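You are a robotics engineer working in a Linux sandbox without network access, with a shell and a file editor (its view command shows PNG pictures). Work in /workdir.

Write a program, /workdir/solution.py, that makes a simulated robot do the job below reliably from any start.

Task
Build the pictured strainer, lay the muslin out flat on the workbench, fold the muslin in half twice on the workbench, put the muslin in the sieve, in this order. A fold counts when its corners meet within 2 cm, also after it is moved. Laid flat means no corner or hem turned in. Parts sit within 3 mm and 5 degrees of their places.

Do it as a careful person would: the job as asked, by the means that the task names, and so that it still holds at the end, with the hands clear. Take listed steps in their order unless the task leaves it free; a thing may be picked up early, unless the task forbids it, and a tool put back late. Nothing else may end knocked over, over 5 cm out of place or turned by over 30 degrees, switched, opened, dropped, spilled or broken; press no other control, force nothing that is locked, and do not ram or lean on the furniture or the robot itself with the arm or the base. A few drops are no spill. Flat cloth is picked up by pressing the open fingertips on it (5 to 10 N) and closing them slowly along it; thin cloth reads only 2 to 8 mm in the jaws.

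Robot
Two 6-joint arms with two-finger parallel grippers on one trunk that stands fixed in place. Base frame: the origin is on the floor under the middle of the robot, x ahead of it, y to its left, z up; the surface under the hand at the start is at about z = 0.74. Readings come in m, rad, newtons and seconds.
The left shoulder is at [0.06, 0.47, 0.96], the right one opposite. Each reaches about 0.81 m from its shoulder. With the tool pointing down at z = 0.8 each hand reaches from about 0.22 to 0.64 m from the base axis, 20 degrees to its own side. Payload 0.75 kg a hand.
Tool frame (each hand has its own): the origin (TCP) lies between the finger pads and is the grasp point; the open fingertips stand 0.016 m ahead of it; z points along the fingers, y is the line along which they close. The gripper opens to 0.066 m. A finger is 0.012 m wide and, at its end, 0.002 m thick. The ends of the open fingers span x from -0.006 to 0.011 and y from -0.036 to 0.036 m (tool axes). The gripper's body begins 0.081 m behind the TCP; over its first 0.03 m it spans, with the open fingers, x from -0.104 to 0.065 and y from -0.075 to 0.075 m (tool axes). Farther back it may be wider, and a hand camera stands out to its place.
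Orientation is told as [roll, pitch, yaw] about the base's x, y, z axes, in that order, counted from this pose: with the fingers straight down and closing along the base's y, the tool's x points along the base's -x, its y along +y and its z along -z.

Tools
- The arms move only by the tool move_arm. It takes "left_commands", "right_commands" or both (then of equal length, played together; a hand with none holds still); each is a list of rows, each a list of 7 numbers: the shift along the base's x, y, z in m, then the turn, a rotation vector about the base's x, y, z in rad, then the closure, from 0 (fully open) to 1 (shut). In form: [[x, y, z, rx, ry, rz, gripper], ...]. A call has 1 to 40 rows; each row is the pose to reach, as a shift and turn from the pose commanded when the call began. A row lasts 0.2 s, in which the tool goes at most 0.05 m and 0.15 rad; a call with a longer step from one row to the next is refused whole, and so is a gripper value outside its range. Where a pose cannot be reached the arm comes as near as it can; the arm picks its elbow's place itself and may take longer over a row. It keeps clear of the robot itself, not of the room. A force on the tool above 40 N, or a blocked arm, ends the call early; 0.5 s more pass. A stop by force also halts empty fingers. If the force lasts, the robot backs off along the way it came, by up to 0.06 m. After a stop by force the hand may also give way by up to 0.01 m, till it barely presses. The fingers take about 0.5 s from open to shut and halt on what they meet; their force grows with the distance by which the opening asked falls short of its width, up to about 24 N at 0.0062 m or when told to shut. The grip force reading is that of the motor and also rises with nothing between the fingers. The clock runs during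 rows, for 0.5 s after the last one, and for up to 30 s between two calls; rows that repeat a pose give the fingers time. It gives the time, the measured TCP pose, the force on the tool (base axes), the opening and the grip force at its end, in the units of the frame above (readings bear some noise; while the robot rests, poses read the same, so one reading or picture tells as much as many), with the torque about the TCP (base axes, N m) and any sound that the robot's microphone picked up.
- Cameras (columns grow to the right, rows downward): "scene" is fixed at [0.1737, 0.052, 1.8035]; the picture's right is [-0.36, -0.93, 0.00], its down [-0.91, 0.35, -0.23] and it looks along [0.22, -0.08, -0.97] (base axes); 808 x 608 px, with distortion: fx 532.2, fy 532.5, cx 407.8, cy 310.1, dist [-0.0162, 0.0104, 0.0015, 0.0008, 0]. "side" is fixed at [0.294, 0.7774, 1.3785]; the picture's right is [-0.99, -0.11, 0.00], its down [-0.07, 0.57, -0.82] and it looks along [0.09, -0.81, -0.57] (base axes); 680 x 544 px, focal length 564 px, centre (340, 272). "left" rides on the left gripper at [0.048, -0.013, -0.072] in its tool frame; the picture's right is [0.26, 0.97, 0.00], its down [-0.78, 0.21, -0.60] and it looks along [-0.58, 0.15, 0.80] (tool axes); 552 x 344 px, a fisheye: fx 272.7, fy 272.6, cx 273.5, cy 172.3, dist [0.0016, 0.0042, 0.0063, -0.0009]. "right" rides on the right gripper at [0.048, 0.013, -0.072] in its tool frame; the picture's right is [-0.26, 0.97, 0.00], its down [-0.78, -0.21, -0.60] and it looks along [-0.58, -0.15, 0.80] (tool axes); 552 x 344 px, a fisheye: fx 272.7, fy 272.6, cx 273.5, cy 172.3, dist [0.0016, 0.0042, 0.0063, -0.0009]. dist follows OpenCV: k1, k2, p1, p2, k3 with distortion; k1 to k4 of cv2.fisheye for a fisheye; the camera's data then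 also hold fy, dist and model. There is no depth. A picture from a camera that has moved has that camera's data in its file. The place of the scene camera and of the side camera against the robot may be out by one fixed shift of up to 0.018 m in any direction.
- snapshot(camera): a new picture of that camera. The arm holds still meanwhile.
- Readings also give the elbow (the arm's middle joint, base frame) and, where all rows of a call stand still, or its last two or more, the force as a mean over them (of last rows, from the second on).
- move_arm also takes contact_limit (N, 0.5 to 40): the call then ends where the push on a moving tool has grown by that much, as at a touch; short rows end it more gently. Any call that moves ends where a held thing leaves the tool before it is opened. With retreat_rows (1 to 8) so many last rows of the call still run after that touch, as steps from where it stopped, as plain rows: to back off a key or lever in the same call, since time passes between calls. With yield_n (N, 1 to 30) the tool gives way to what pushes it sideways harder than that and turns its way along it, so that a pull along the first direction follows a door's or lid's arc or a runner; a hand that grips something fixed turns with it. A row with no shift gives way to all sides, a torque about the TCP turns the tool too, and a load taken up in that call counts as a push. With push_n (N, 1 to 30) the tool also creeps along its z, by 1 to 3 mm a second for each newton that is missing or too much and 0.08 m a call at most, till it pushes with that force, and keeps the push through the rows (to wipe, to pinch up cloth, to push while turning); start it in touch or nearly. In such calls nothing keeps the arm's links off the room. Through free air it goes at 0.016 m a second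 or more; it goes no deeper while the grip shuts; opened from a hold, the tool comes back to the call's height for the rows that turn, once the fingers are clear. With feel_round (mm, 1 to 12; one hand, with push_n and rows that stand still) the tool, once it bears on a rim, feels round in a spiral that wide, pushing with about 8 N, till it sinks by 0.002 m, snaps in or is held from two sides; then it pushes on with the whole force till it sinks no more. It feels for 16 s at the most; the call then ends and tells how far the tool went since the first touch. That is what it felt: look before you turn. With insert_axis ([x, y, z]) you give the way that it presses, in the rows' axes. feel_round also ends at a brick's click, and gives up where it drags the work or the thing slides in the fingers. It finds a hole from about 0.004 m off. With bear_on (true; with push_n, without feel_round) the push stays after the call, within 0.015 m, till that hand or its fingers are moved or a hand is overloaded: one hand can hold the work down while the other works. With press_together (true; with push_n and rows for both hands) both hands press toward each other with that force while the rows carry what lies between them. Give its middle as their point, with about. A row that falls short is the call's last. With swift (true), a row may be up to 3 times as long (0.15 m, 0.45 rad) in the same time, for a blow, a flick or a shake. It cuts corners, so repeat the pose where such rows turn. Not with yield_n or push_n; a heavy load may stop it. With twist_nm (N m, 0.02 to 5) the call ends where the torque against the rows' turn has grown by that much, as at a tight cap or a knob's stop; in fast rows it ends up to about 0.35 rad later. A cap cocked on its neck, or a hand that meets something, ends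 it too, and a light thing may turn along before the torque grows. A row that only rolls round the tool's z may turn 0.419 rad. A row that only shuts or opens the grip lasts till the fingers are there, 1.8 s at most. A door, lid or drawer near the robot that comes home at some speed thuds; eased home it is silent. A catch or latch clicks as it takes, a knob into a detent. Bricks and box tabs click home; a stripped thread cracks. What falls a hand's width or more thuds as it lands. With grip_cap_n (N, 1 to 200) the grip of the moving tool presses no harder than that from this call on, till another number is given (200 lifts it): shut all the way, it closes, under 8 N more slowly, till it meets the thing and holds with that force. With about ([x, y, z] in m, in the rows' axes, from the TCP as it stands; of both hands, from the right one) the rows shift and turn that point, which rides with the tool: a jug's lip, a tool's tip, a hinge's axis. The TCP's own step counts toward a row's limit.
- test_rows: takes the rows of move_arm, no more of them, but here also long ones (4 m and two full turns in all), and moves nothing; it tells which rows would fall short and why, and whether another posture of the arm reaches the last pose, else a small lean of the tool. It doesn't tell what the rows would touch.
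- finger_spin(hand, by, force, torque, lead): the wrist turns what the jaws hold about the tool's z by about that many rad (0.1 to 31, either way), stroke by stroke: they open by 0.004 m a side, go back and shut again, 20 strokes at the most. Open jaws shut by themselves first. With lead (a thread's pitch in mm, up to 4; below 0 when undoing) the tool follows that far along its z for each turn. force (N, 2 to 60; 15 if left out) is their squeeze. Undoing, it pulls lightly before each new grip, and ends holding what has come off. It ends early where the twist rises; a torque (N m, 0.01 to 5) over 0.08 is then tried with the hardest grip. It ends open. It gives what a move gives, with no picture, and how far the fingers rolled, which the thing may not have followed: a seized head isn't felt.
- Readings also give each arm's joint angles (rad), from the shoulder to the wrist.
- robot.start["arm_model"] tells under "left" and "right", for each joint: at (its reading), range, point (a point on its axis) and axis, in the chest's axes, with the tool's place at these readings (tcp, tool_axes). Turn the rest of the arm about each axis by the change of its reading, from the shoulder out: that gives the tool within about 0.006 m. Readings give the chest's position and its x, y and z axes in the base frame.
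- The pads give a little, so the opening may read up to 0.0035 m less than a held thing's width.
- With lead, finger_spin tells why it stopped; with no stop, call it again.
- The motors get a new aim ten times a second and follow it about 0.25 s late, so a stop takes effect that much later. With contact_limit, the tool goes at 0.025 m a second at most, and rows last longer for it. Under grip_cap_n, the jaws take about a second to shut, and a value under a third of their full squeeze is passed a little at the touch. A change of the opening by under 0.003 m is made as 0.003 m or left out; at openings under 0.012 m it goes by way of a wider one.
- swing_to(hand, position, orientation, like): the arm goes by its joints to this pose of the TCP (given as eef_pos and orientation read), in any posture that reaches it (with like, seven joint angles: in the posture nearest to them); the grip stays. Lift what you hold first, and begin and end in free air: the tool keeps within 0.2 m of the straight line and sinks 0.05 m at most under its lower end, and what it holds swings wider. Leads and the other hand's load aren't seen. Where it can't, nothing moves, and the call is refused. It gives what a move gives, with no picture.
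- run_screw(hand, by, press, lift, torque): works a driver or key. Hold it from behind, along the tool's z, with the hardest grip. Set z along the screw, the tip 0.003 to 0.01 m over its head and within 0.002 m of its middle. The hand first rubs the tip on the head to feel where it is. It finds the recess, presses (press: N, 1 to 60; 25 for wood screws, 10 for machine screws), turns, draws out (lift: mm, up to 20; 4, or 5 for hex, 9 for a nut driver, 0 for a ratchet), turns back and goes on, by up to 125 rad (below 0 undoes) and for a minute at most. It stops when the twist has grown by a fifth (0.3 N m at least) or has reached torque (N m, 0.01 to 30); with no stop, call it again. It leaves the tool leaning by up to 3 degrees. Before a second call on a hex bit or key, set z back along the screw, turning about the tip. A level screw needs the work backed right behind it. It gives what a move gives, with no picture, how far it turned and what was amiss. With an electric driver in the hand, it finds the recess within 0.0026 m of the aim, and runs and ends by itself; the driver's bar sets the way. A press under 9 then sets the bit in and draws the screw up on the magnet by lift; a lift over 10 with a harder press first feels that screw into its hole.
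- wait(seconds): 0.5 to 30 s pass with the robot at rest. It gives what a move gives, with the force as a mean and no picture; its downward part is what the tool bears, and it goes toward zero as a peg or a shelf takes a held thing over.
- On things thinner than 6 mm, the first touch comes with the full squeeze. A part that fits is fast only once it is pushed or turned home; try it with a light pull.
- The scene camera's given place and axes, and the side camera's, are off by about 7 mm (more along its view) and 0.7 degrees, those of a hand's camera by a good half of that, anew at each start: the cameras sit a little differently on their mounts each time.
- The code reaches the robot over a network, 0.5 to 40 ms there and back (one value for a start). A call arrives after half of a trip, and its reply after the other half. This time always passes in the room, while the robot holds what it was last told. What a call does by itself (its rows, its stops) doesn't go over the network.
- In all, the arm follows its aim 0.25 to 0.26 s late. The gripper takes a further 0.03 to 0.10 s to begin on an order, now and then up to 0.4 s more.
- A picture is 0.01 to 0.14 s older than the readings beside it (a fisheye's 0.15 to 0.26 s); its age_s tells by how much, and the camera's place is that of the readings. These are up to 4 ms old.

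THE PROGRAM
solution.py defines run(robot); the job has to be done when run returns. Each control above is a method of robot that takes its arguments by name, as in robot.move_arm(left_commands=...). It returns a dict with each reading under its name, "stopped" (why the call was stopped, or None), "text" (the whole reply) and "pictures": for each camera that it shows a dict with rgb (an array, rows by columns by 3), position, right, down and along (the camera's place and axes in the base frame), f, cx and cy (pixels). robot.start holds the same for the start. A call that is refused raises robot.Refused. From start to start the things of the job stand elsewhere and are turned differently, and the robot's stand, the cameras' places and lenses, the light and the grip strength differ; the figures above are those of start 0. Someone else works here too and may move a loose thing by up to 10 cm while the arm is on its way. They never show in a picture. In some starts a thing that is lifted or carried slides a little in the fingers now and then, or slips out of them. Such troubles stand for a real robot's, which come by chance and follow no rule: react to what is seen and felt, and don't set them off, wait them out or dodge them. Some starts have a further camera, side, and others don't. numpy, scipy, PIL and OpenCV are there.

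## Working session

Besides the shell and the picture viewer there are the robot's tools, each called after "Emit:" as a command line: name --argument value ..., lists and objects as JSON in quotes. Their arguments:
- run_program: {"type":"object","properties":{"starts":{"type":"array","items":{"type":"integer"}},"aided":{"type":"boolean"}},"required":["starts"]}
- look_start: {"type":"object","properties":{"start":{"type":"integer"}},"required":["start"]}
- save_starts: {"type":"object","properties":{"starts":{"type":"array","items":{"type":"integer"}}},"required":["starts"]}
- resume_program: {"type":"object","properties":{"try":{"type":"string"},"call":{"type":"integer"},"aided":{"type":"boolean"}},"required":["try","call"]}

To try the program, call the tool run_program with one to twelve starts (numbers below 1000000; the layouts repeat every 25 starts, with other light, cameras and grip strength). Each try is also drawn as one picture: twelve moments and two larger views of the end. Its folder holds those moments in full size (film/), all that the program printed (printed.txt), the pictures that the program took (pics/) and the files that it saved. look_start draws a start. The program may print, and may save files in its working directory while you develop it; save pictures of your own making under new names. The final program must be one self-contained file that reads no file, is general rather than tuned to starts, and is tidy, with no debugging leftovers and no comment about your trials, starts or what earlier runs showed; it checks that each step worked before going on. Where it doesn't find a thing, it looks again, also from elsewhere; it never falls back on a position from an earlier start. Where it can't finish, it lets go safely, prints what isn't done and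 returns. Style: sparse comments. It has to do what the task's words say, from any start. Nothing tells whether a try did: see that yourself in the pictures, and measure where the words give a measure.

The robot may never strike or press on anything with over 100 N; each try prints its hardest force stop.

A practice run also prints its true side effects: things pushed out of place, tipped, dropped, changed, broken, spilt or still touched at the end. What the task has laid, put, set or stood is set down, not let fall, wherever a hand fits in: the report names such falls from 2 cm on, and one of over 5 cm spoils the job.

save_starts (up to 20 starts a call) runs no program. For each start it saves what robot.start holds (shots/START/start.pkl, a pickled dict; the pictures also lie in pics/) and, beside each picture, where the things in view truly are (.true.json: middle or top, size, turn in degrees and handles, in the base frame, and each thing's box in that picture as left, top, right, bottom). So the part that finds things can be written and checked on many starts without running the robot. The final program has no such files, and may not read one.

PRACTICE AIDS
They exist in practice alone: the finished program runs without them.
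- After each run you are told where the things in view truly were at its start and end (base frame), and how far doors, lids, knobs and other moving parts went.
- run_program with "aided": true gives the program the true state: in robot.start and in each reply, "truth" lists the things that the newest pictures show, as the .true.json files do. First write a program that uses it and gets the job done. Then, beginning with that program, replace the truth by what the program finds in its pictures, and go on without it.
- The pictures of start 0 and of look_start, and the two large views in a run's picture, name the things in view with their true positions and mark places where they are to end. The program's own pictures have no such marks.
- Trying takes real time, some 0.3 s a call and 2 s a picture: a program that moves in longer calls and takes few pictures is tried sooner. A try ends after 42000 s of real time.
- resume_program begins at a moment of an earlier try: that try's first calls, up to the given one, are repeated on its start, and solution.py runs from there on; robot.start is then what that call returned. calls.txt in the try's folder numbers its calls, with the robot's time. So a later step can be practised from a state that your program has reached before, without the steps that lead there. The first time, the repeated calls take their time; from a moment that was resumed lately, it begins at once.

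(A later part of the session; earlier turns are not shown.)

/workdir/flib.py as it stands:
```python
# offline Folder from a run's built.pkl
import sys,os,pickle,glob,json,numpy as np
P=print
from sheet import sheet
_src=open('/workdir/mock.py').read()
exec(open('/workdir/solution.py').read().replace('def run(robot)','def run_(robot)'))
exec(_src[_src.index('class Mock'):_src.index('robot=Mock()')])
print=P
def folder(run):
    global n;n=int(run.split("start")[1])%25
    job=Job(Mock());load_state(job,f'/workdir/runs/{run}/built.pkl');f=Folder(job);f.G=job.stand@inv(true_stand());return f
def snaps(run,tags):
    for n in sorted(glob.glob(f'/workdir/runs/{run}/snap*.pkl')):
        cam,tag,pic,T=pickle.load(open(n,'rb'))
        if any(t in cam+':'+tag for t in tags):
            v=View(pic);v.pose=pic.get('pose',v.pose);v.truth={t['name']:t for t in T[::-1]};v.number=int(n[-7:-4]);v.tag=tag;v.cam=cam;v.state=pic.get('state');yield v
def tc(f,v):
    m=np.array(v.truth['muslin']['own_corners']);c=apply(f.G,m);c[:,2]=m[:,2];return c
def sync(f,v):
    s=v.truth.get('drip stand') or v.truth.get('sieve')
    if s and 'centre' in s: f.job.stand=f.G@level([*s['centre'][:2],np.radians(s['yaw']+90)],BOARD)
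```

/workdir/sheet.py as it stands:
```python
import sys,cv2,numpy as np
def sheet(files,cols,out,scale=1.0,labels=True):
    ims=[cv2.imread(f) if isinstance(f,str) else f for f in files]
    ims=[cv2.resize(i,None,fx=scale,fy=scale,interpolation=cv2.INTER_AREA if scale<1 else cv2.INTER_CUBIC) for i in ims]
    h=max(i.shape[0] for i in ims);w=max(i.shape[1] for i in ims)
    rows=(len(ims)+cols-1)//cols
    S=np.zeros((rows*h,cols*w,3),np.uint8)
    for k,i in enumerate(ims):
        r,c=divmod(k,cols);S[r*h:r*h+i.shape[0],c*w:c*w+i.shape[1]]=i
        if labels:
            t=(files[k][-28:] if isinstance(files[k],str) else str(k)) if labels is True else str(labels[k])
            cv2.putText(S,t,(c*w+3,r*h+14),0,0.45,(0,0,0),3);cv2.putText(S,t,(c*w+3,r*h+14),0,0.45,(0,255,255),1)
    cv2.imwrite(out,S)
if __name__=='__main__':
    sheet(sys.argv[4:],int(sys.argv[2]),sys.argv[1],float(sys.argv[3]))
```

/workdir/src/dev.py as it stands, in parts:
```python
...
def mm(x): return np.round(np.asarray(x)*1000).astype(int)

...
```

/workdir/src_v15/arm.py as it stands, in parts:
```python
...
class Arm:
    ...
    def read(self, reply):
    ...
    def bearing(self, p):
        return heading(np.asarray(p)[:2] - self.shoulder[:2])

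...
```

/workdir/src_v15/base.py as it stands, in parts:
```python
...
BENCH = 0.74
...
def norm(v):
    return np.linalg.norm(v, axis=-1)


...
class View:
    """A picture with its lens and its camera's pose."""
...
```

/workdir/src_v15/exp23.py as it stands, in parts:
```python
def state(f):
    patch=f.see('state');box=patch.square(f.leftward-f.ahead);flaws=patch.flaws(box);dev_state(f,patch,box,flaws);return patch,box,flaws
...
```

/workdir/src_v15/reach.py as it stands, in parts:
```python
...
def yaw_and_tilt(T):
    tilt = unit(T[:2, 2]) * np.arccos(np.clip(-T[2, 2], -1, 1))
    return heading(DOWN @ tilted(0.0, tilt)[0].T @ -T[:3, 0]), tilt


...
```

```bash
cd /workdir && cat >> flib.py <<'E'
import re
def nums(s): return [int(x) for x in re.findall(r'-?\d+',s)]
def load(run,n):
    cam,tag,pic,T=pickle.load(open(f'/workdir/runs/{run}/snap{n:03d}.pkl','rb'));v=View(pic);v.pose=pic.get('pose',v.pose);v.truth={t['name']:t for t in T[::-1]};v.tag=tag;v.state=pic.get('state');v.cam=cam;v.number=n;return v
E
cat > t100.py <<'E'
from flib import *
ims=[];lab=[]
for d in sorted(glob.glob('runs/0[789]*_start*')):
    if d[5:8] not in sys.argv[1:]: continue
    run=d[5:];L=open(d+'/log.txt').read()
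    if 'pinch B' not in L: continue
    f=folder(run)
    for m in re.finditer(r'pinch B(\d) r([\d.]+) t(\d+).*# (\d+)\n',L):
        n=int(m[4]);a,b=load(run,n-1),load(run,n);ca,cb=tc(f,a),tc(f,b);k=np.argsort(ca[:,1])[:2];k=k[np.argsort(ca[k,2])]
        lb=re.search(r'left behind ([\d.]+)|pinch',L[m.end():]);T=b.state['right']['pose']
        print(run[:3],run[9:],m[1],m[2],'left',lb and lb[1],'l3,l2 moved w',mm((cb-ca)[k,:2]@f.leftward),'z',mm(cb[k,2]-BENCH),'reach',mm(norm((T[:3,3]-f.right.shoulder)[:2])),'lean',yaw_and_tilt(T)[1].round(2),'bear',round(f.right.bearing(T[:3,3]),2))
        if float(m[2])>7: ims.append(np.ascontiguousarray(b.rgb[0:280,110:480,::-1]));lab.append(run)
if ims: sheet(ims,3,'v/a.png',1.3,lab)
E
python3 t100.py 078 079 083
```

```text
078 100 0 3.1 left 0.0 l3,l2 moved w [10 14] z [15 35] reach 318 lean [-0.06 -0.  ] bear 0.35
078 101 0 2.3 left 0.0 l3,l2 moved w [ 3 17] z [17 48] reach 320 lean [-0.04  0.01] bear 0.25
078 103 0 2.0 left 0.0 l3,l2 moved w [ 1 14] z [14 35] reach 354 lean [-0.01  0.01] bear 0.25
078 104 0 9.2 left 0.52 l3,l2 moved w [ 1 16] z [11 31] reach 378 lean [0.01 0.  ] bear 0.45
078 104 0 1.9 left 0.62 l3,l2 moved w [0 1] z [ 1 12] reach 369 lean [0.01 0.01] bear 0.45
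078 106 0 4.9 left 0.0 l3,l2 moved w [1 8] z [ 1 29] reach 320 lean [-0.05  0.01] bear 0.26
078 109 0 3.0 left 0.0 l3,l2 moved w [4 8] z [10 24] reach 249 lean [-0.16  0.02] bear 0.35
078 113 0 2.2 left 0.0 l3,l2 moved w [-4 -1] z [1 6] reach 388 lean [0.01 0.  ] bear 0.43
078 115 0 2.2 left 0.0 l3,l2 moved w [-3  7] z [16 28] reach 327 lean [-0.05  0.01] bear 0.23
078 116 0 8.1 left 0.95 l3,l2 moved w [-2  5] z [ 1 24] reach 387 lean [0.01 0.02] bear 0.63
078 116 1 2.4 left 0.0 l3,l2 moved w [11  6] z [17 22] reach 386 lean [-0.  0.] bear 0.66
078 119 0 2.9 left 0.0 l3,l2 moved w [ 0 -6] z [ 1 13] reach 325 lean [-0.06  0.01] bear 0.32
078 120 0 3.1 left 0.0 l3,l2 moved w [2 5] z [21 33] reach 363 lean [-0.    0.01] bear 0.66
078 122 0 2.0 left 0.0 l3,l2 moved w [-9 -4] z [6 6] reach 270 lean [-0.16  0.03] bear 0.4
079 104 0 8.8 left 0.67 l3,l2 moved w [8 6] z [ 1 21] reach 362 lean [-0.    0.01] bear 0.47
079 104 0 2.4 left 0.0 l3,l2 moved w [0 4] z [20 19] reach 374 lean [0.01 0.02] bear 0.47
079 113 0 2.4 left 0.0 l3,l2 moved w [25  5] z [20 19] reach 394 lean [0.   0.01] bear 0.52
079 116 0 10.0 left 0.74 l3,l2 moved w [10  9] z [11 29] reach 389 lean [-0.    0.02] bear 0.61
079 27 0 2.3 left 0.0 l3,l2 moved w [22 11] z [14 19] reach 403 lean [0.   0.01] bear 0.7
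079 30 0 2.2 left 0.0 l3,l2 moved w [10 10] z [11 28] reach 375 lean [-0.    0.01] bear 0.64
079 36 0 2.3 left 0.0 l3,l2 moved w [0 4] z [ 1 11] reach 366 lean [0.   0.02] bear 0.65
079 39 0 2.3 left 0.0 l3,l2 moved w [16 22] z [18 38] reach 383 lean [0.   0.02] bear 0.67
079 52 0 3.0 left 0.0 l3,l2 moved w [13 10] z [32 41] reach 404 lean [-0.    0.01] bear 0.69
079 54 0 2.4 left 0.0 l3,l2 moved w [ 6 23] z [25 40] reach 372 lean [0.   0.02] bear 0.46
083 127 0 3.0 left 0.0 l3,l2 moved w [-2 -4] z [21 16] reach 368 lean [0.   0.04] bear 0.68
083 130 0 3.4 left 0.0 l3,l2 moved w [6 1] z [30  8] reach 374 lean [-0.    0.04] bear 0.61
083 132 0 1.9 left 0.0 l3,l2 moved w [0 5] z [1 4] reach 324 lean [-0.07  0.03] bear 0.28
083 133 0 3.0 left 0.0 l3,l2 moved w [8 0] z [10 27] reach 285 lean [-0.12  0.03] bear 0.37
083 135 0 2.0 left 0.0 l3,l2 moved w [ -3 -13] z [ 9 11] reach 362 lean [0.   0.04] bear 0.4
083 136 0 8.0 left 0.87 l3,l2 moved w [6 7] z [20 19] reach 380 lean [-0.02  0.04] bear 0.61
083 139 0 5.3 left 0.0 l3,l2 moved w [5 1] z [18 19] reach 386 lean [0.01 0.05] bear 0.66
083 142 0 2.1 left 0.0 l3,l2 moved w [-5 -3] z [ 4 13] reach 393 lean [-0.01  0.04] bear 0.44
083 143 0 9.2 left 0.33 l3,l2 moved w [-3 -2] z [ 4 16] reach 348 lean [0.   0.04] bear 0.31
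083 146 0 1.9 left 0.0 l3,l2 moved w [ 1 16] z [22 40] reach 350 lean [0.   0.04] bear 0.47
083 148 0 3.6 left 0.0 l3,l2 moved w [5 1] z [ 8 33] reach 398 lean [-0.    0.03] bear 0.48
```

View /workdir/v/a.png

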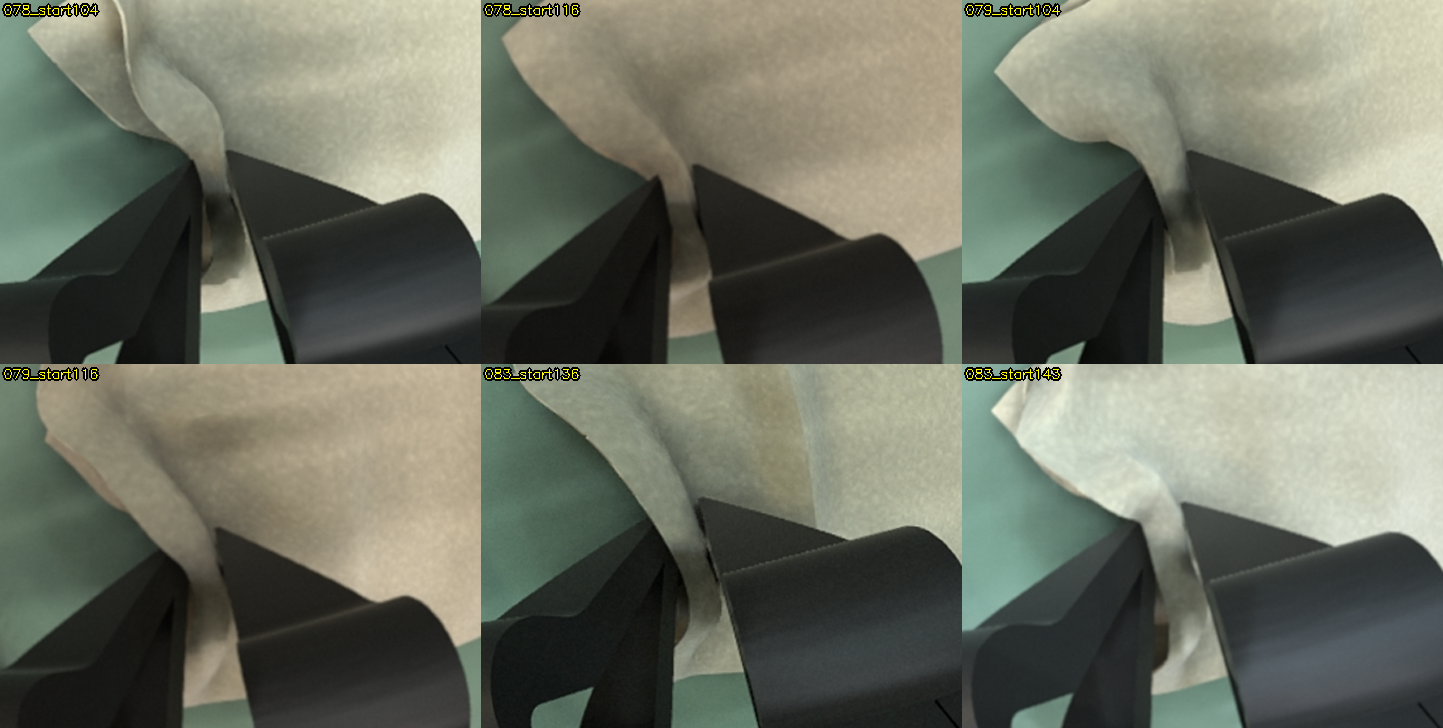

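```bash
cd /workdir && for d in runs/07[678]_start* runs/083_start*; do [ -f $d/log.txt ] && grep -q scooped $d/log.txt && (echo -n "${d:5:3}_${d##*start}: "; grep -E "^FOLD2|scooped|left behind|^END" $d/log.txt | sed -n '/FOLD2/,$p' | sed -E 's/^(FOLD2|END).*gap ([0-9]+).*/\1 \2/; s/ *scooped ([0-9.]+).*/s\1/; s/ *left behind ([0-9.]+) ([0-9.]+)/(\1 \2)/' | tr '\n' ' '; echo); done | paste - - | cut -c1-230
```

```text
076_27: FOLD2 106 s1.9 (0.06 0.57) END 176 	076_28: FOLD2 37 s2.7 (0.0 1.0) END 33 
076_30: FOLD2 17 s2.9 (0.0 1.0) END 14 	076_33: FOLD2 18 s2.8 (0.0 1.0) END 16 
076_36: FOLD2 9 s2.8 (0.0 0.97) END 5 	076_39: FOLD2 5 s4.4 (0.04 0.64) END 8 
076_44: FOLD2 62 s2.0 (0.0 0.99) END 72 	077_51: FOLD2 27 s2.3 (0.02 0.96) END 260 
077_52: FOLD2 6 s2.6 (0.01 0.3) END 9 	077_54: FOLD2 28 s8.4 (0.09 0.0) END 56 
077_56: FOLD2 36 s6.8 (0.0 1.0) END 45 	077_57: FOLD2 24 s3.6 (0.03 0.89) END 17 
077_59: FOLD2 38 s1.5 (0.98 0.0) s0.0 s1.5 (0.97 0.0) 	077_60: FOLD2 9 s3.7 (0.0 0.93) END 20 
077_62: FOLD2 7 s2.9 (0.01 0.64) END 5 	077_66: FOLD2 45 s2.0 (0.03 0.95) END 190 
078_100: FOLD2 13 s2.6 (0.0 1.0) END 12 	078_101: FOLD2 59 s2.6 (0.02 0.79) END 60 
078_103: FOLD2 15 s3.1 (0.03 0.61) END 15 	078_106: FOLD2 16 s4.7 (0.01 0.69) END 18 
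078_109: FOLD2 9 s2.7 (0.0 1.0) END 6 	078_113: FOLD2 3 s2.7 (0.0 1.0) END 3 
078_115: FOLD2 4 s2.2 (0.03 0.68) END 7 	078_119: FOLD2 8 s6.5 (0.0 1.0) END 23 
078_120: FOLD2 18 s2.0 (0.0 0.72) END 26 	083_127: FOLD2 12 s2.7 (0.04 0.51) END 11 
083_132: FOLD2 29 s2.2 (0.62 0.0) s2.4 (0.99 0.0) s3.6 (0.85 0.0) s2.4 (0.69 0.0) 	083_133: FOLD2 16 s2.5 (0.0 0.56) END 22 
083_139: FOLD2 29 s2.0 (0.02 0.28) END 31 	083_142: FOLD2 19 s2.3 (0.87 0.0) s2.1 (0.9 0.0) s2.1 (0.84 0.0) s2.1 (0.18 0.74) END 184 
083_146: FOLD2 14 s3.2 (0.0 1.0) END 12 	083_148: FOLD2 10 s7.5 s2.7 (0.04 0.53) END 13 
```

```bash
cd /workdir && ls && wc -l src/*.py && sed -n 1,325p src/fold.py
```

```text
__pycache__
bak_src.tgz
big.pkl
bl.sh
cl.sh
corners.npy
crops.py
devlib.py
e1.py
e2.py
ed.py
eg.sh
f2.sh
fake.py
fakestrip.py
first.py
fl.sh
flib.py
hands.py
heaps.pkl
last.sh
lastof.py
lg.sh
m3.sh
mk.sh
mock.py
mock2.py
mock3.py
mock3_all.py
mock3_one.py
mock3_stages.py
mock3_stages_old.py
pics
pv.py
queue.txt
raw.py
rl.sh
runs
sheet.py
shots
show.py
smoke.py
smokeb.py
solution.py
src
src_v1
src_v10
src_v11
src_v12
src_v13
src_v14
src_v15
src_v2
src_v3
src_v4
src_v5
src_v6
src_v7
src_v8
src_v9
st.py
start0
states
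strip.py
sv.py
t100.py
t7.py
t80.py
t81.py
t82.py
t83.py
t84.py
t85.py
t86.py
t87.py
t88.py
t89.py
t90.py
t91.py
t92.py
t93.py
t94.py
t95.py
t96.py
t97.py
t98.py
t99.py
tags.py
tr.py
tv.py
v
vv.py
zv.py
   308 src/arm.py
    62 src/arm0.py
   166 src/base.py
   446 src/build.py
   129 src/calib.py
   154 src/cloth.py
   182 src/dev.py
   177 src/edges.py
    34 src/exp1.py
    33 src/exp10.py
    16 src/exp11.py
    67 src/exp12.py
    31 src/exp13.py
    25 src/exp14.py
    68 src/exp15.py
    85 src/exp16.py
     5 src/exp17.py
    26 src/exp18.py
    27 src/exp19.py
    24 src/exp2.py
    16 src/exp20.py
    14 src/exp21.py
    30 src/exp22.py
    13 src/exp23.py
    27 src/exp24.py
    34 src/exp25.py
    10 src/exp26.py
    31 src/exp27.py
    26 src/exp28.py
    18 src/exp3.py
    17 src/exp30.py
    28 src/exp31.py
    16 src/exp4.py
    13 src/exp5.py
    20 src/exp6.py
     9 src/exp7.py
    67 src/exp8.py
    37 src/exp9.py
   798 src/fold.py
   464 src/fold_gather.py
   192 src/fold_old.py
   521 src/fold_roll.py
    54 src/job.py
    19 src/main.py
   192 src/parts.py
   171 src/reach.py
     1 src/var.py
  4903 total


class Pinch:
    """Where the fingertips press, counted from the hem inward; how much lower the outer one stands; the force;
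    the inner one's share of the closing; and the least opening that tells of a good hold."""

    def __init__(self, outer, inner, lower, force=7.0, share=0.0, least=0.00115):
        self.inner, self.gap, self.rock = inner, inner - outer, -lower / (inner - outer)
        self.force, self.share, self.least = force, share, least


AT_HEM = [Pinch(-0.006, 0.024, 0.0006), Pinch(-0.007, 0.028, 0.0013), Pinch(-0.009, 0.038, 0.002)]
TOP_LAYER = [Pinch(0.01, depth, 0.0, 7.0, 0.5) for depth in (0.038, 0.044, 0.054)]
BOTH_LAYERS = [Pinch(-0.005, depth, lower, 11.0, least=0.0017) for depth, lower in ((0.035, 0.0016), (0.041, 0.0026))]
FOR_HEAP = [(1, AT_HEM, (0, -1)), (-1, TOP_LAYER, (1, 0)), (-1, TOP_LAYER, (1, 0)), (0, TOP_LAYER, (1, 0))]
FOR_STRIP, FOR_PACKET = [(1, TOP_LAYER, (-0.5, -1)), FOR_HEAP[1]], [(0, TOP_LAYER, (-1, 0.3))]
STRIP, PACKET = (SIDE + 0.005, SIDE / 2), (SIDE / 2 + 0.005,) * 2
GYRATION = 0.146
WIPES = [Pinch(depth - 0.064, depth, -0.004, 5.0) for depth in (0.108, 0.08, 0.058)]


class Grip:
    """How a hand pinched the cloth: where, its lean, and its closing line's skew to the normal of the held edge."""

    def __init__(self, arm, T, p, e, normal):
        (yaw, tilt), bearing = yaw_and_tilt(T), arm.bearing(p)
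        self.p, self.e, self.normal = p, e, normal
        self.skew = wrap(heading(e) - heading(normal))
        self.yaw, self.lean, self.rock = bearing + wrap(yaw - bearing) - self.skew, tilt @ toward(yaw), tilt @ toward(yaw + np.pi / 2)

    def face(self, normal):
        self.yaw, self.normal = self.yaw + wrap(heading(normal) - heading(self.normal)), normal

    def attitude(self, way=None):
        """Yaw and tilt that leave the cloth untwisted while it hangs, or while it runs from the fingers along a way."""
        if way is None:
            return self.yaw, self.lean * toward(self.yaw) + np.clip(self.skew, -1.2, 1.2) * turned(self.normal, np.pi / 2)
        skew = self.skew * np.sign(way @ self.normal)
        self.e = turned(way, np.clip(skew, -0.5, 0.5))
        return self.yaw + skew, turned(np.array([self.lean, self.rock]), self.yaw + skew)


class Scoop:
    """A hand slanting along the bench's edge, so that its lower finger can dip beside it and pass under a jutting corner.

    The wrist may be nearly straight in this stance, so its joints are held still."""
    BITE, DROOP, STACK, ASKEW = 0.026, 0.009, 0.015, 0.35
    FINGER = np.array([[x * (0.0065 + 0.42 * back), y * (0.002 + 0.28 * back), -back] for x in (-1, 1) for y in (0, 1) for back in np.arange(0, 0.06, 0.002)])

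    def __init__(self, arm, place, ahead, yaw, slant, roll):
        R = spin(2, yaw) @ spin(1, roll) @ rot([-slant, 0, 0]) @ DOWN
        self.arm, self.R, self.dip = arm, spin(2, heading(ahead)) @ R, min(-GAPE * R[2, 1] - self.STACK, self.DROOP - self.BITE * R[2, 2])
        finger, bite = self.FINGER @ R.T, (self.DROOP - self.dip) / R[2, 2]
        self.out, self.under = finger[finger[:, 2] < self.dip, 0].max() + 0.002, 0.012 + self.dip * R[1, 2] / R[2, 2]
        self.jut = 0.032 + 0.6 * max(self.out - 0.015, 0)
        self.q = arm.ik(self.placed(self.R, place - self.out * ahead, -self.dip))
        self.cost = 0.3 * self.out + 0.6 * max(self.out - 0.015, 0) - bite + 0.01 * (roll + abs(yaw - 0.6) - slant)
        self.angles = np.round([yaw, slant, roll], 2)

    @staticmethod
    def placed(R, xy, height, opening=GAPE):
        return frame(R, at(xy, BENCH + height) - R @ [0, opening / 2, TIP])

    def pose(self, xy, height, opening=GAPE, eased=0.0):
        """The hand's pose with its lower fingertip at a place; as eased goes to 1 the wrist goes over into a well bent posture."""
        q = self.q.copy()
        roll, pitch = np.interp(eased, [0, 0.3, 1], [q[3], q[3], 0]), np.interp(eased, [0, 0.3, 1], [q[4], max(q[4], 0.25), 0.5])
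        q[3:] = roll, pitch, q[3] + q[5] - roll
        for _ in range(10):
            q[:3] = (q + self.arm.ik(self.placed(self.arm.fk(q)[:3, :3], xy, height, opening)))[:3] / 2
        return self.arm.fk(q)

    def way_out(self, start, end, opening=GAPE):
        return [self.pose(p[:2], p[2], opening, t) for p, t in zip(np.linspace(start, end, 11), np.linspace(0, 1, 11))]


class Bench:
    """The free part of the bench: finds the muslin on it, and pinches, leads, drags and smooths it."""
    NEAR, FAR, EDGE, END = -0.232, 0.17, -0.12, -0.55
    BRINK = -0.241

    def __init__(self, job):
        self.job, self.rig = job, job.rig
        self.left, self.right = job.rig.arms
        self.bench = job.board @ inv(BOARD_FROM_STAND)
        self.ahead, self.leftward = self.bench[:2, 0], self.bench[:2, 1]
        self.plan = Plan(self.bench[:2, 3] + [-0.34, -0.66], self.bench[:2, 3] + [0.28, -0.02], 0.001)
        u, w = self.local(self.plan.grid()).transpose(2, 0, 1)
        self.zone = (u > self.NEAR) & (u < self.FAR) & (w < self.EDGE) & (w > self.END)
        self.hands = Hands(self.rig, self.obstacles())
        self.home, self.grips, self.tolerance = self.choose_home(), {}, 0.009

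    def world(self, uw):
        return apply(self.bench, at(uw, 0.0))[..., :2]

    def local(self, xy):
        return apply(inv(self.bench), at(xy, 0.0))[..., :2]

    def strainer(self):
        tall = SEAT - BOARD + SIEVE_TALL
        points = [square(SIEVE, z, STEP, n=16).points for z in (tall, tall - 0.024, tall - 0.048, 0.02)]
        points += [[[a * 0.1, b * 0.1, z] for a, b in CORNERS for z in np.arange(0.03, 0.11, 0.015)]]
        return apply(self.job.stand, np.vstack(points))

    def obstacles(self):
        around = [np.linspace([self.NEAR, self.END - 0.01, 0.045], [self.FAR, self.END - 0.01, 0.045], 30), np.linspace([-0.18, -0.06, 0.012], [-0.18, 0.18, 0.012], 16)]
        around += [np.linspace([self.FAR + 0.02 + 0.3 * z, self.END, z], [self.FAR + 0.02 + 0.3 * z, 0.1, z], 40) for z in (0.05, 0.12, 0.19, 0.26)]
        return np.vstack([self.strainer(), apply(self.bench, np.vstack(around))])

    def choose_home(self):
        """Where the muslin's near left corner is to lie, so that both hands get to their places and the scene camera sees all of it."""
        u, w = np.meshgrid(np.arange(self.NEAR + 0.016, -0.16, 0.004), np.arange(self.END + SIDE + 0.052, self.EDGE - 0.02, 0.004))
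        A = self.world(np.stack([u, w], -1).reshape(-1, 2))
        needs = (self.left, 0, 0.68), (self.left, SIDE * self.ahead, 0.775), (self.right, SIDE * self.ahead, 0.69)
        spare = np.min([reach - norm(A + d - arm.shoulder[:2]) for arm, d, reach in needs], 0)
        eye, top = self.rig.scene_pose[:3, 3], self.strainer()
        shadow = self.local(eye + (top - eye) * (BENCH - eye[2]) / (top - eye)[:, 2:])[:, 1].min()
        return A[np.argmax(np.minimum(spare, 0) - 0.1 * norm(A - self.world([-0.19, -0.18])) - np.maximum(0.25 - A[:, 0], 0)
                           - 0.3 * np.clip(w.ravel() + 0.015 - shadow, 0, 0.03))]

    def follow_strainer(self):
        sieve, seen = find_sieve(self.rig.look(None, 'strainer'), SEAT)
        print('strainer', round(seen, 2), mm(self.local(sieve[:2, 3])), round(np.degrees(flat(sieve)[2] - flat(self.bench)[2])))
        if seen > 0.4:
            self.job.stand = level(flat(sieve), BOARD)
            self.hands.obstacles = self.obstacles()

    def make_room(self):
        """Pushes the strainer a little back on its board, by the socket of its near right leg, if the left hand has to lean past it."""
        arm, stand = self.right, self.job.stand
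        way = unit(stand[:3, 0] + stand[:3, 1])
        length = min((0.048 - self.local(stand[:2, 3])[0]) / (way[:2] @ self.ahead), 0.1)
        if length > 0.015 and norm(self.home + 0.15 * self.ahead - self.left.shoulder[:2]) > 0.685:
            socket = apply(stand, [-SOCKET, -SOCKET, 0.02]) - 0.0135 * way
            path = [arm.hold(socket + d * way + z * UP, lean=lean) for d, z, lean in ((-0.06, 0.22, 0.3), (-0.04, 0.12, 0.97), (-0.02, 0.03, 0.97), (-0.012, 0, 0.97))]
            self.rig.go(arm, *path, grip=1 - 0.02 / GAPE)
            self.rig.go(arm, arm.hold(socket + length * way, lean=0.97), step=0.006, gain=0)
            self.rig.go(arm, *path[::-1], self.job.rest(arm))
            self.follow_strainer()
            self.home = self.choose_home()

    def silhouette(self, view, height):
        clear = creamy(view) * (1 - cover(view, self.strainer()))
        mask = largest((self.plan.draw(view, BENCH + height, clear) > 0.5) & self.zone)
        bare = self.plan.draw(view, BENCH + height, green(view))
        return Patch(self.plan, mask, np.maximum(bare, ~self.zone)) if mask is not None and mask.sum() > 2000 else None

    def see(self, tag='', height=0.003):
        """The muslin from the scene camera, or from the right hand's if something hides a part of it."""
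        patch = self.silhouette(self.rig.look(None, tag), height)
        if patch is None or np.sum(~patch.free) > 30:
            middle = self.home + SIDE / 2 * (self.ahead - self.leftward)
            self.rig.go(self.right, peer(self.right, at(middle - 0.1 * toward(self.right.bearing(middle)), BENCH + 0.47), at(middle, BENCH)), step=0.048, grip=0.0)
            patch = self.silhouette(self.rig.look(self.right, 'overview'), height) or patch
        if patch is None:
            raise Failure('the muslin is not on the free part of the bench')
        return patch

    def close_up(self, arm, xy, tag='above'):
        view, plan = self.rig.look(arm, tag), Plan(xy - 0.06, xy + 0.06, 0.0005)
        cloth, bare = (plan.draw(view, BENCH + 0.002, layer * (1 - fingers(view))) for layer in (creamy(view), green(view)))
        mask = largest((cloth > 0.5) & (self.local(plan.grid())[..., 0] > self.BRINK + 0.004))
        return Patch(plan, mask, bare) if mask is not None and mask.sum() > 400 else None

    @staticmethod
    def cleared(view, places, share):
        """Whether cloth is left on no more than about this share of a grid of places."""
        pixels = view.project(at(places, BENCH + 0.002))
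        print('  left behind', round(sample(creamy(view), pixels).mean(), 2), round(sample(green(view), pixels).mean(), 2))
        return sample((1 - share) * creamy(view) - share * green(view), pixels).mean() < 0.05

    def wish(self, arm, xy, height, yaw=None, lean=0.25, **options):
        """Fingertips over a place, leaning a little away from the other hand."""
        yaw = arm.bearing(xy) if yaw is None else yaw
        return Wish(at(xy, BENCH + height), yaw, lean * np.cos(yaw - self.facing(arm, xy)) * toward(yaw), **options)

    def facing(self, arm, xy):
        return heading(toward(arm.bearing(xy)) - 0.5 * arm.side * self.leftward)

    def visit(self, poses, height=0.07, **options):
        """Takes empty hands to poses, over the top of whatever is in the way."""
        routes = {}
        for arm, T in poses.items():
            a, b = arm.tip, tip_of(T)
            path = self.local(a + np.linspace(0, 1, 20)[:, None] * (b - a))
            z = BENCH + (0.22 if np.any((path[:, 1] > -0.15) & (path[:, 0] > -0.2)) else height) * (norm((b - a)[:2]) > 0.06)
            routes[arm] = [at(a, max(a[2], z)), at(b, max(b[2], z))], T
        return self.hands.travel(routes, 0.048, **options)

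    def withdraw(self, *arms):
        spots = {self.left: self.world([-0.25, 0.11]), self.right: self.world([-0.15, -0.58])}
        poses = self.hands.stances({arm: self.wish(arm, spots[arm], 0.25) for arm in arms or self.rig.arms})
        self.visit(poses, 0.1, grip=0.2)
        for arm, T in poses.items():
            if not arm.synced:
                self.rig.swing(arm, T)

    def aim(self, T, corner, depth):
        """T shifted to where the inner finger is to press near a corner, and the closing line into the cloth."""
        e = T[:2, 1] * np.sign(T[:2, 1] @ corner.inward + 1e-9)
        return shifted(T, at(corner.p + depth * unit(corner.inward + e) - tip_of(T)[:2], 0.0)), at(e, 0.0)

    def grasps(self, corners, how):
        def work(T, corner):
            T, e = self.aim(T, corner, depth)
            return [shifted(rocked(T, e, how.rock), -d * e) for d in (how.gap / 2, how.share * how.gap)]

        wishes, depth = {}, how.inner
        for arm, c in corners.items():
            turn = np.clip(c.slant, -0.7, 0.7)
            p, facing = c.p + 0.7 * depth * turned(c.inward, turn / 2), self.facing(arm, c.p)
            yaw = facing + wrap(heading(c.inward) + turn - np.pi / 2 - facing, np.pi)
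            wishes[arm] = self.wish(arm, p, 0, yaw, 0.0, level=True, turns=(-1.05 - turn, 1.05 - turn), flip=True, work=lambda T, c=c: work(T, c))
        return {arm: self.aim(T, corners[arm], depth) for arm, T in self.hands.stances(wishes, True).items()}

    def can_pinch(self, corners, how=AT_HEM[0]):
        try:
            return bool(self.grasps(corners, how))
        except Failure:
            return False

    def stroke(self, grasps, how, gaps, lift):
        """Presses the fingertips down while they shut or open through these gaps, one of them staying where it is."""
        gaps = np.r_[[gaps[0]] * 4, gaps, [gaps[-1]] * 3]
        poses = {arm: [shifted(rocked(T, e, how.rock), (g / 2 + how.share * (how.gap - g)) * (how.rock * UP - e)) for g in gaps] for arm, (T, e) in grasps.items()}
        self.rig.move({arm: [shifted(way[0], z * UP) for z in (0.02, 0.004)] for arm, way in poses.items()}, 0.02, grip=1 - gaps[0] / GAPE)
        poses = {arm: [shifted(way[0], 0.002 * UP), *way[1:]] for arm, way in poses.items()}
        push = np.r_[0, 0, 0.2, 0.55, np.ones(len(gaps) - 5), 0.3][:, None] * -how.force * UP
        self.rig.play(poses, {arm: 1 - gaps / GAPE for arm in poses}, {arm: push for arm in poses}, dogged=True)
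        self.rig.move({arm: [shifted(way[-1], lift * UP)] for arm, way in poses.items()}, 0.014, dogged=True, gain=0)

    def pinch(self, corners, how, box):
        """Finds each corner again from close by and pinches it; gives the corners as found."""
        grasps, found = self.grasps(corners, how), {}
        self.visit({arm: shifted(T, 0.03 * UP - 0.02 * at(T[:2, 2], 0.0) - 0.7 * how.inner * e) for arm, (T, e) in grasps.items()}, grip=0.2)
        for arm, corner in corners.items():
            near = self.close_up(arm, corner.p + 0.02 * corner.inward)
            found[arm] = near.confirm(corner, 0.012 if corner.turn == np.pi / 2 else 0.006) if near else corner
            T, e = grasps[arm] = self.aim(grasps[arm][0], found[arm], how.inner)
            offset = near.align(box, 0.012)[0] - box[0] if near and box is not None else 0
            self.grips[arm] = Grip(arm, T, tip_of(T)[:2] - offset, e[:2], turned(corner.inward, corner.slant))
        self.stroke(grasps, how, np.linspace(how.gap, 0, 7), 0.016)
        dev_pinch(self, grasps, how)
        return found

    @staticmethod
    def holds(arm, least=0.0006):
        return arm.grip == 1 and arm.width > least

    def take(self, corners, ways, box=None):
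        for how in ways:
            if self.can_pinch(corners, how):
                corners = {arm: c for arm, c in self.pinch(corners, how, box).items() if not self.holds(arm, how.least)}
                if not corners:
                    return
                self.release(*corners)
        raise Slip

    def release(self, *arms):
        """Opens the hands away from the cloth, so that its tips fall outward. A hem between two hands is slackened first, or it would snap back."""
        if len(arms) > 1 and all(map(self.holds, arms)):
            self.rig.play({arm: [shifted(arm.pose, 0.0015 * unit(self.rig.other(arm).tip - arm.tip))] * 2 for arm in arms}, gain=0)
        plans = {}
        for arm in arms:
            outward, slant = at(unit(arm.pose[:2, 1]), 0.0) * -np.sign(arm.pose[:2, 1] @ self.grips[arm].e), abs(arm.pose[2, 1])
            track = np.array([(4, 0), (8, 0), (8, 0), (12, 10), (15, 40)]) + slant * np.array([(0, 5), (0, 10), (15, 12), (20, 0), (20, 0)])
            plans[arm] = [shifted(arm.pose, d * outward + z * UP) for d, z in track / 1000]
        self.rig.play(plans, {arm: [1 - 0.024 / GAPE] * 5 for arm in arms}, gain=0, dogged=True)

    def slide(self, places, gap=0.064, turn=0.0):
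        """Presses the right hand's fingertips on the cloth and slides it over the bench through some places, turning evenly on the way."""
        arm, start = self.right, places[0]
        steps = np.vstack([start] + [np.linspace(a, b, int(norm(b - a) / 0.013) + 2) for a, b in zip(places, places[1:])] + [places[-1]] * 2)
        moves = np.diff(steps, axis=0, prepend=[start])
        turns = turn * np.cumsum(norm(moves)) / (norm(moves).sum() + 1e-6)

        def way(T):
            return [level([*p, a]) @ level([*-start, 0]) @ T for p, a in zip(steps, turns)]

        T = self.hands.stances({arm: self.wish(arm, start, 0.001, heading(self.ahead) + 0.3 - turn, 0.0, level=True, turns=(-0.6, 1.2), work=lambda T: way(T)[::-2])})[arm]
        self.visit({arm: shifted(T, 0.04 * UP)}, grip=1 - gap / GAPE)
        self.rig.go(arm, shifted(T, 0.002 * UP), step=0.015)
        self.rig.play({arm: way(T)}, forces={arm: [-2 * UP, *at(150 * moves[1:-1], -5.0), -UP]}, dogged=True)
        if turn:
            self.rig.play({arm: [shifted(way(T)[-1], at(np.clip(places[-1] - arm.tip[:2], -0.01, 0.01), 0.0))] * 2}, forces={arm: [-4 * UP, -UP]}, dogged=True)
        print('  slide', len(places), mm(self.local(places[-1]) - self.local(start)), round(np.degrees(turn)), 'miss', mm(self.local(arm.tip[:2]) - self.local(places[-1])))
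        self.rig.go(arm, shifted(way(T)[-1], 0.04 * UP), step=0.015, dogged=True, gain=0)

    def lead(self, tracks, way=None, step=0.035, **options):
        """Leads hands that hold cloth through places over the bench; at the end the cloth hangs, or runs along a way."""
        ends = self.hands.stances({arm: Wish(track[-1] + BENCH * UP, *self.grips[arm].attitude(way)) for arm, track in tracks.items()})
        paths = self.hands.route({arm: ([p + BENCH * UP for p in track[:-1]], ends[arm]) for arm, track in tracks.items()})
        strainer = self.strainer()
        room = min(gap_to(between(A, B, t), strainer) for arm, path in paths.items() for A, B in zip([arm.pose, *path], path) for t in (0.33, 0.67, 1))
        if room < 0:
            print('  ROOM', mm(room))
        if room < -0.008 or self.rig.move(paths, step, gain=0.8 * (len(tracks) < 2), **options)['stopped'] or not all(map(self.holds, tracks)):
            raise Slip
        for _ in range(2):
            if any(not arm.synced and apart(arm.pose, T)[0] > 0.008 for arm, T in ends.items()) and way is not None:
                print('  again', *[mm(apart(arm.pose, T)[0]) for arm, T in ends.items()])
                self.rig.move({arm: [T] for arm, T in ends.items()}, step, gain=0.1)

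    def draw(self, starts, along, track, way=None, step=0.03):
        """Leads hands from their starts through steps along a direction and up."""
        self.lead({arm: [p + at(d * along, h) for d, h in track] for arm, p in starts.items()}, way, step)

    def hoist(self, places):
        """Lifts the held cloth to hang from some places, and lets it come to rest."""
        self.lead({arm: [at(arm.tip, max(arm.tip[2] - BENCH, 0.03)), at(0.6 * arm.tip + 0.4 * p, 0.7 * p[2]), p] for arm, p in places.items()}, rest=4)

    def put_down(self):
        """Draws whatever still hangs from a hand out over the bench toward home, and lets go."""
        arms, diagonal = [arm for arm in self.rig.arms if self.holds(arm)], unit(self.ahead - self.leftward)
        if any(arm.tip[2] > BENCH + 0.045 for arm in arms):
            arm, other = arms[-1], self.rig.other(arms[-1])
            self.rig.jaws({other: 0.04})
            self.withdraw(other)
            track = [arm.tip + 0.05 * UP] + [at(self.home + d * diagonal, BENCH + h) for d, h in ((0.24, 0.37), (0.24, 0.3), (0.04, 0.04))]
            self.hands.travel({arm: (track, self.hands.stances({arm: self.wish(arm, self.home + 0.022 * diagonal, 0.015)})[arm])}, 0.035)
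            arms = [arm]
        if arms:
            self.release(*arms)
        self.withdraw()
```

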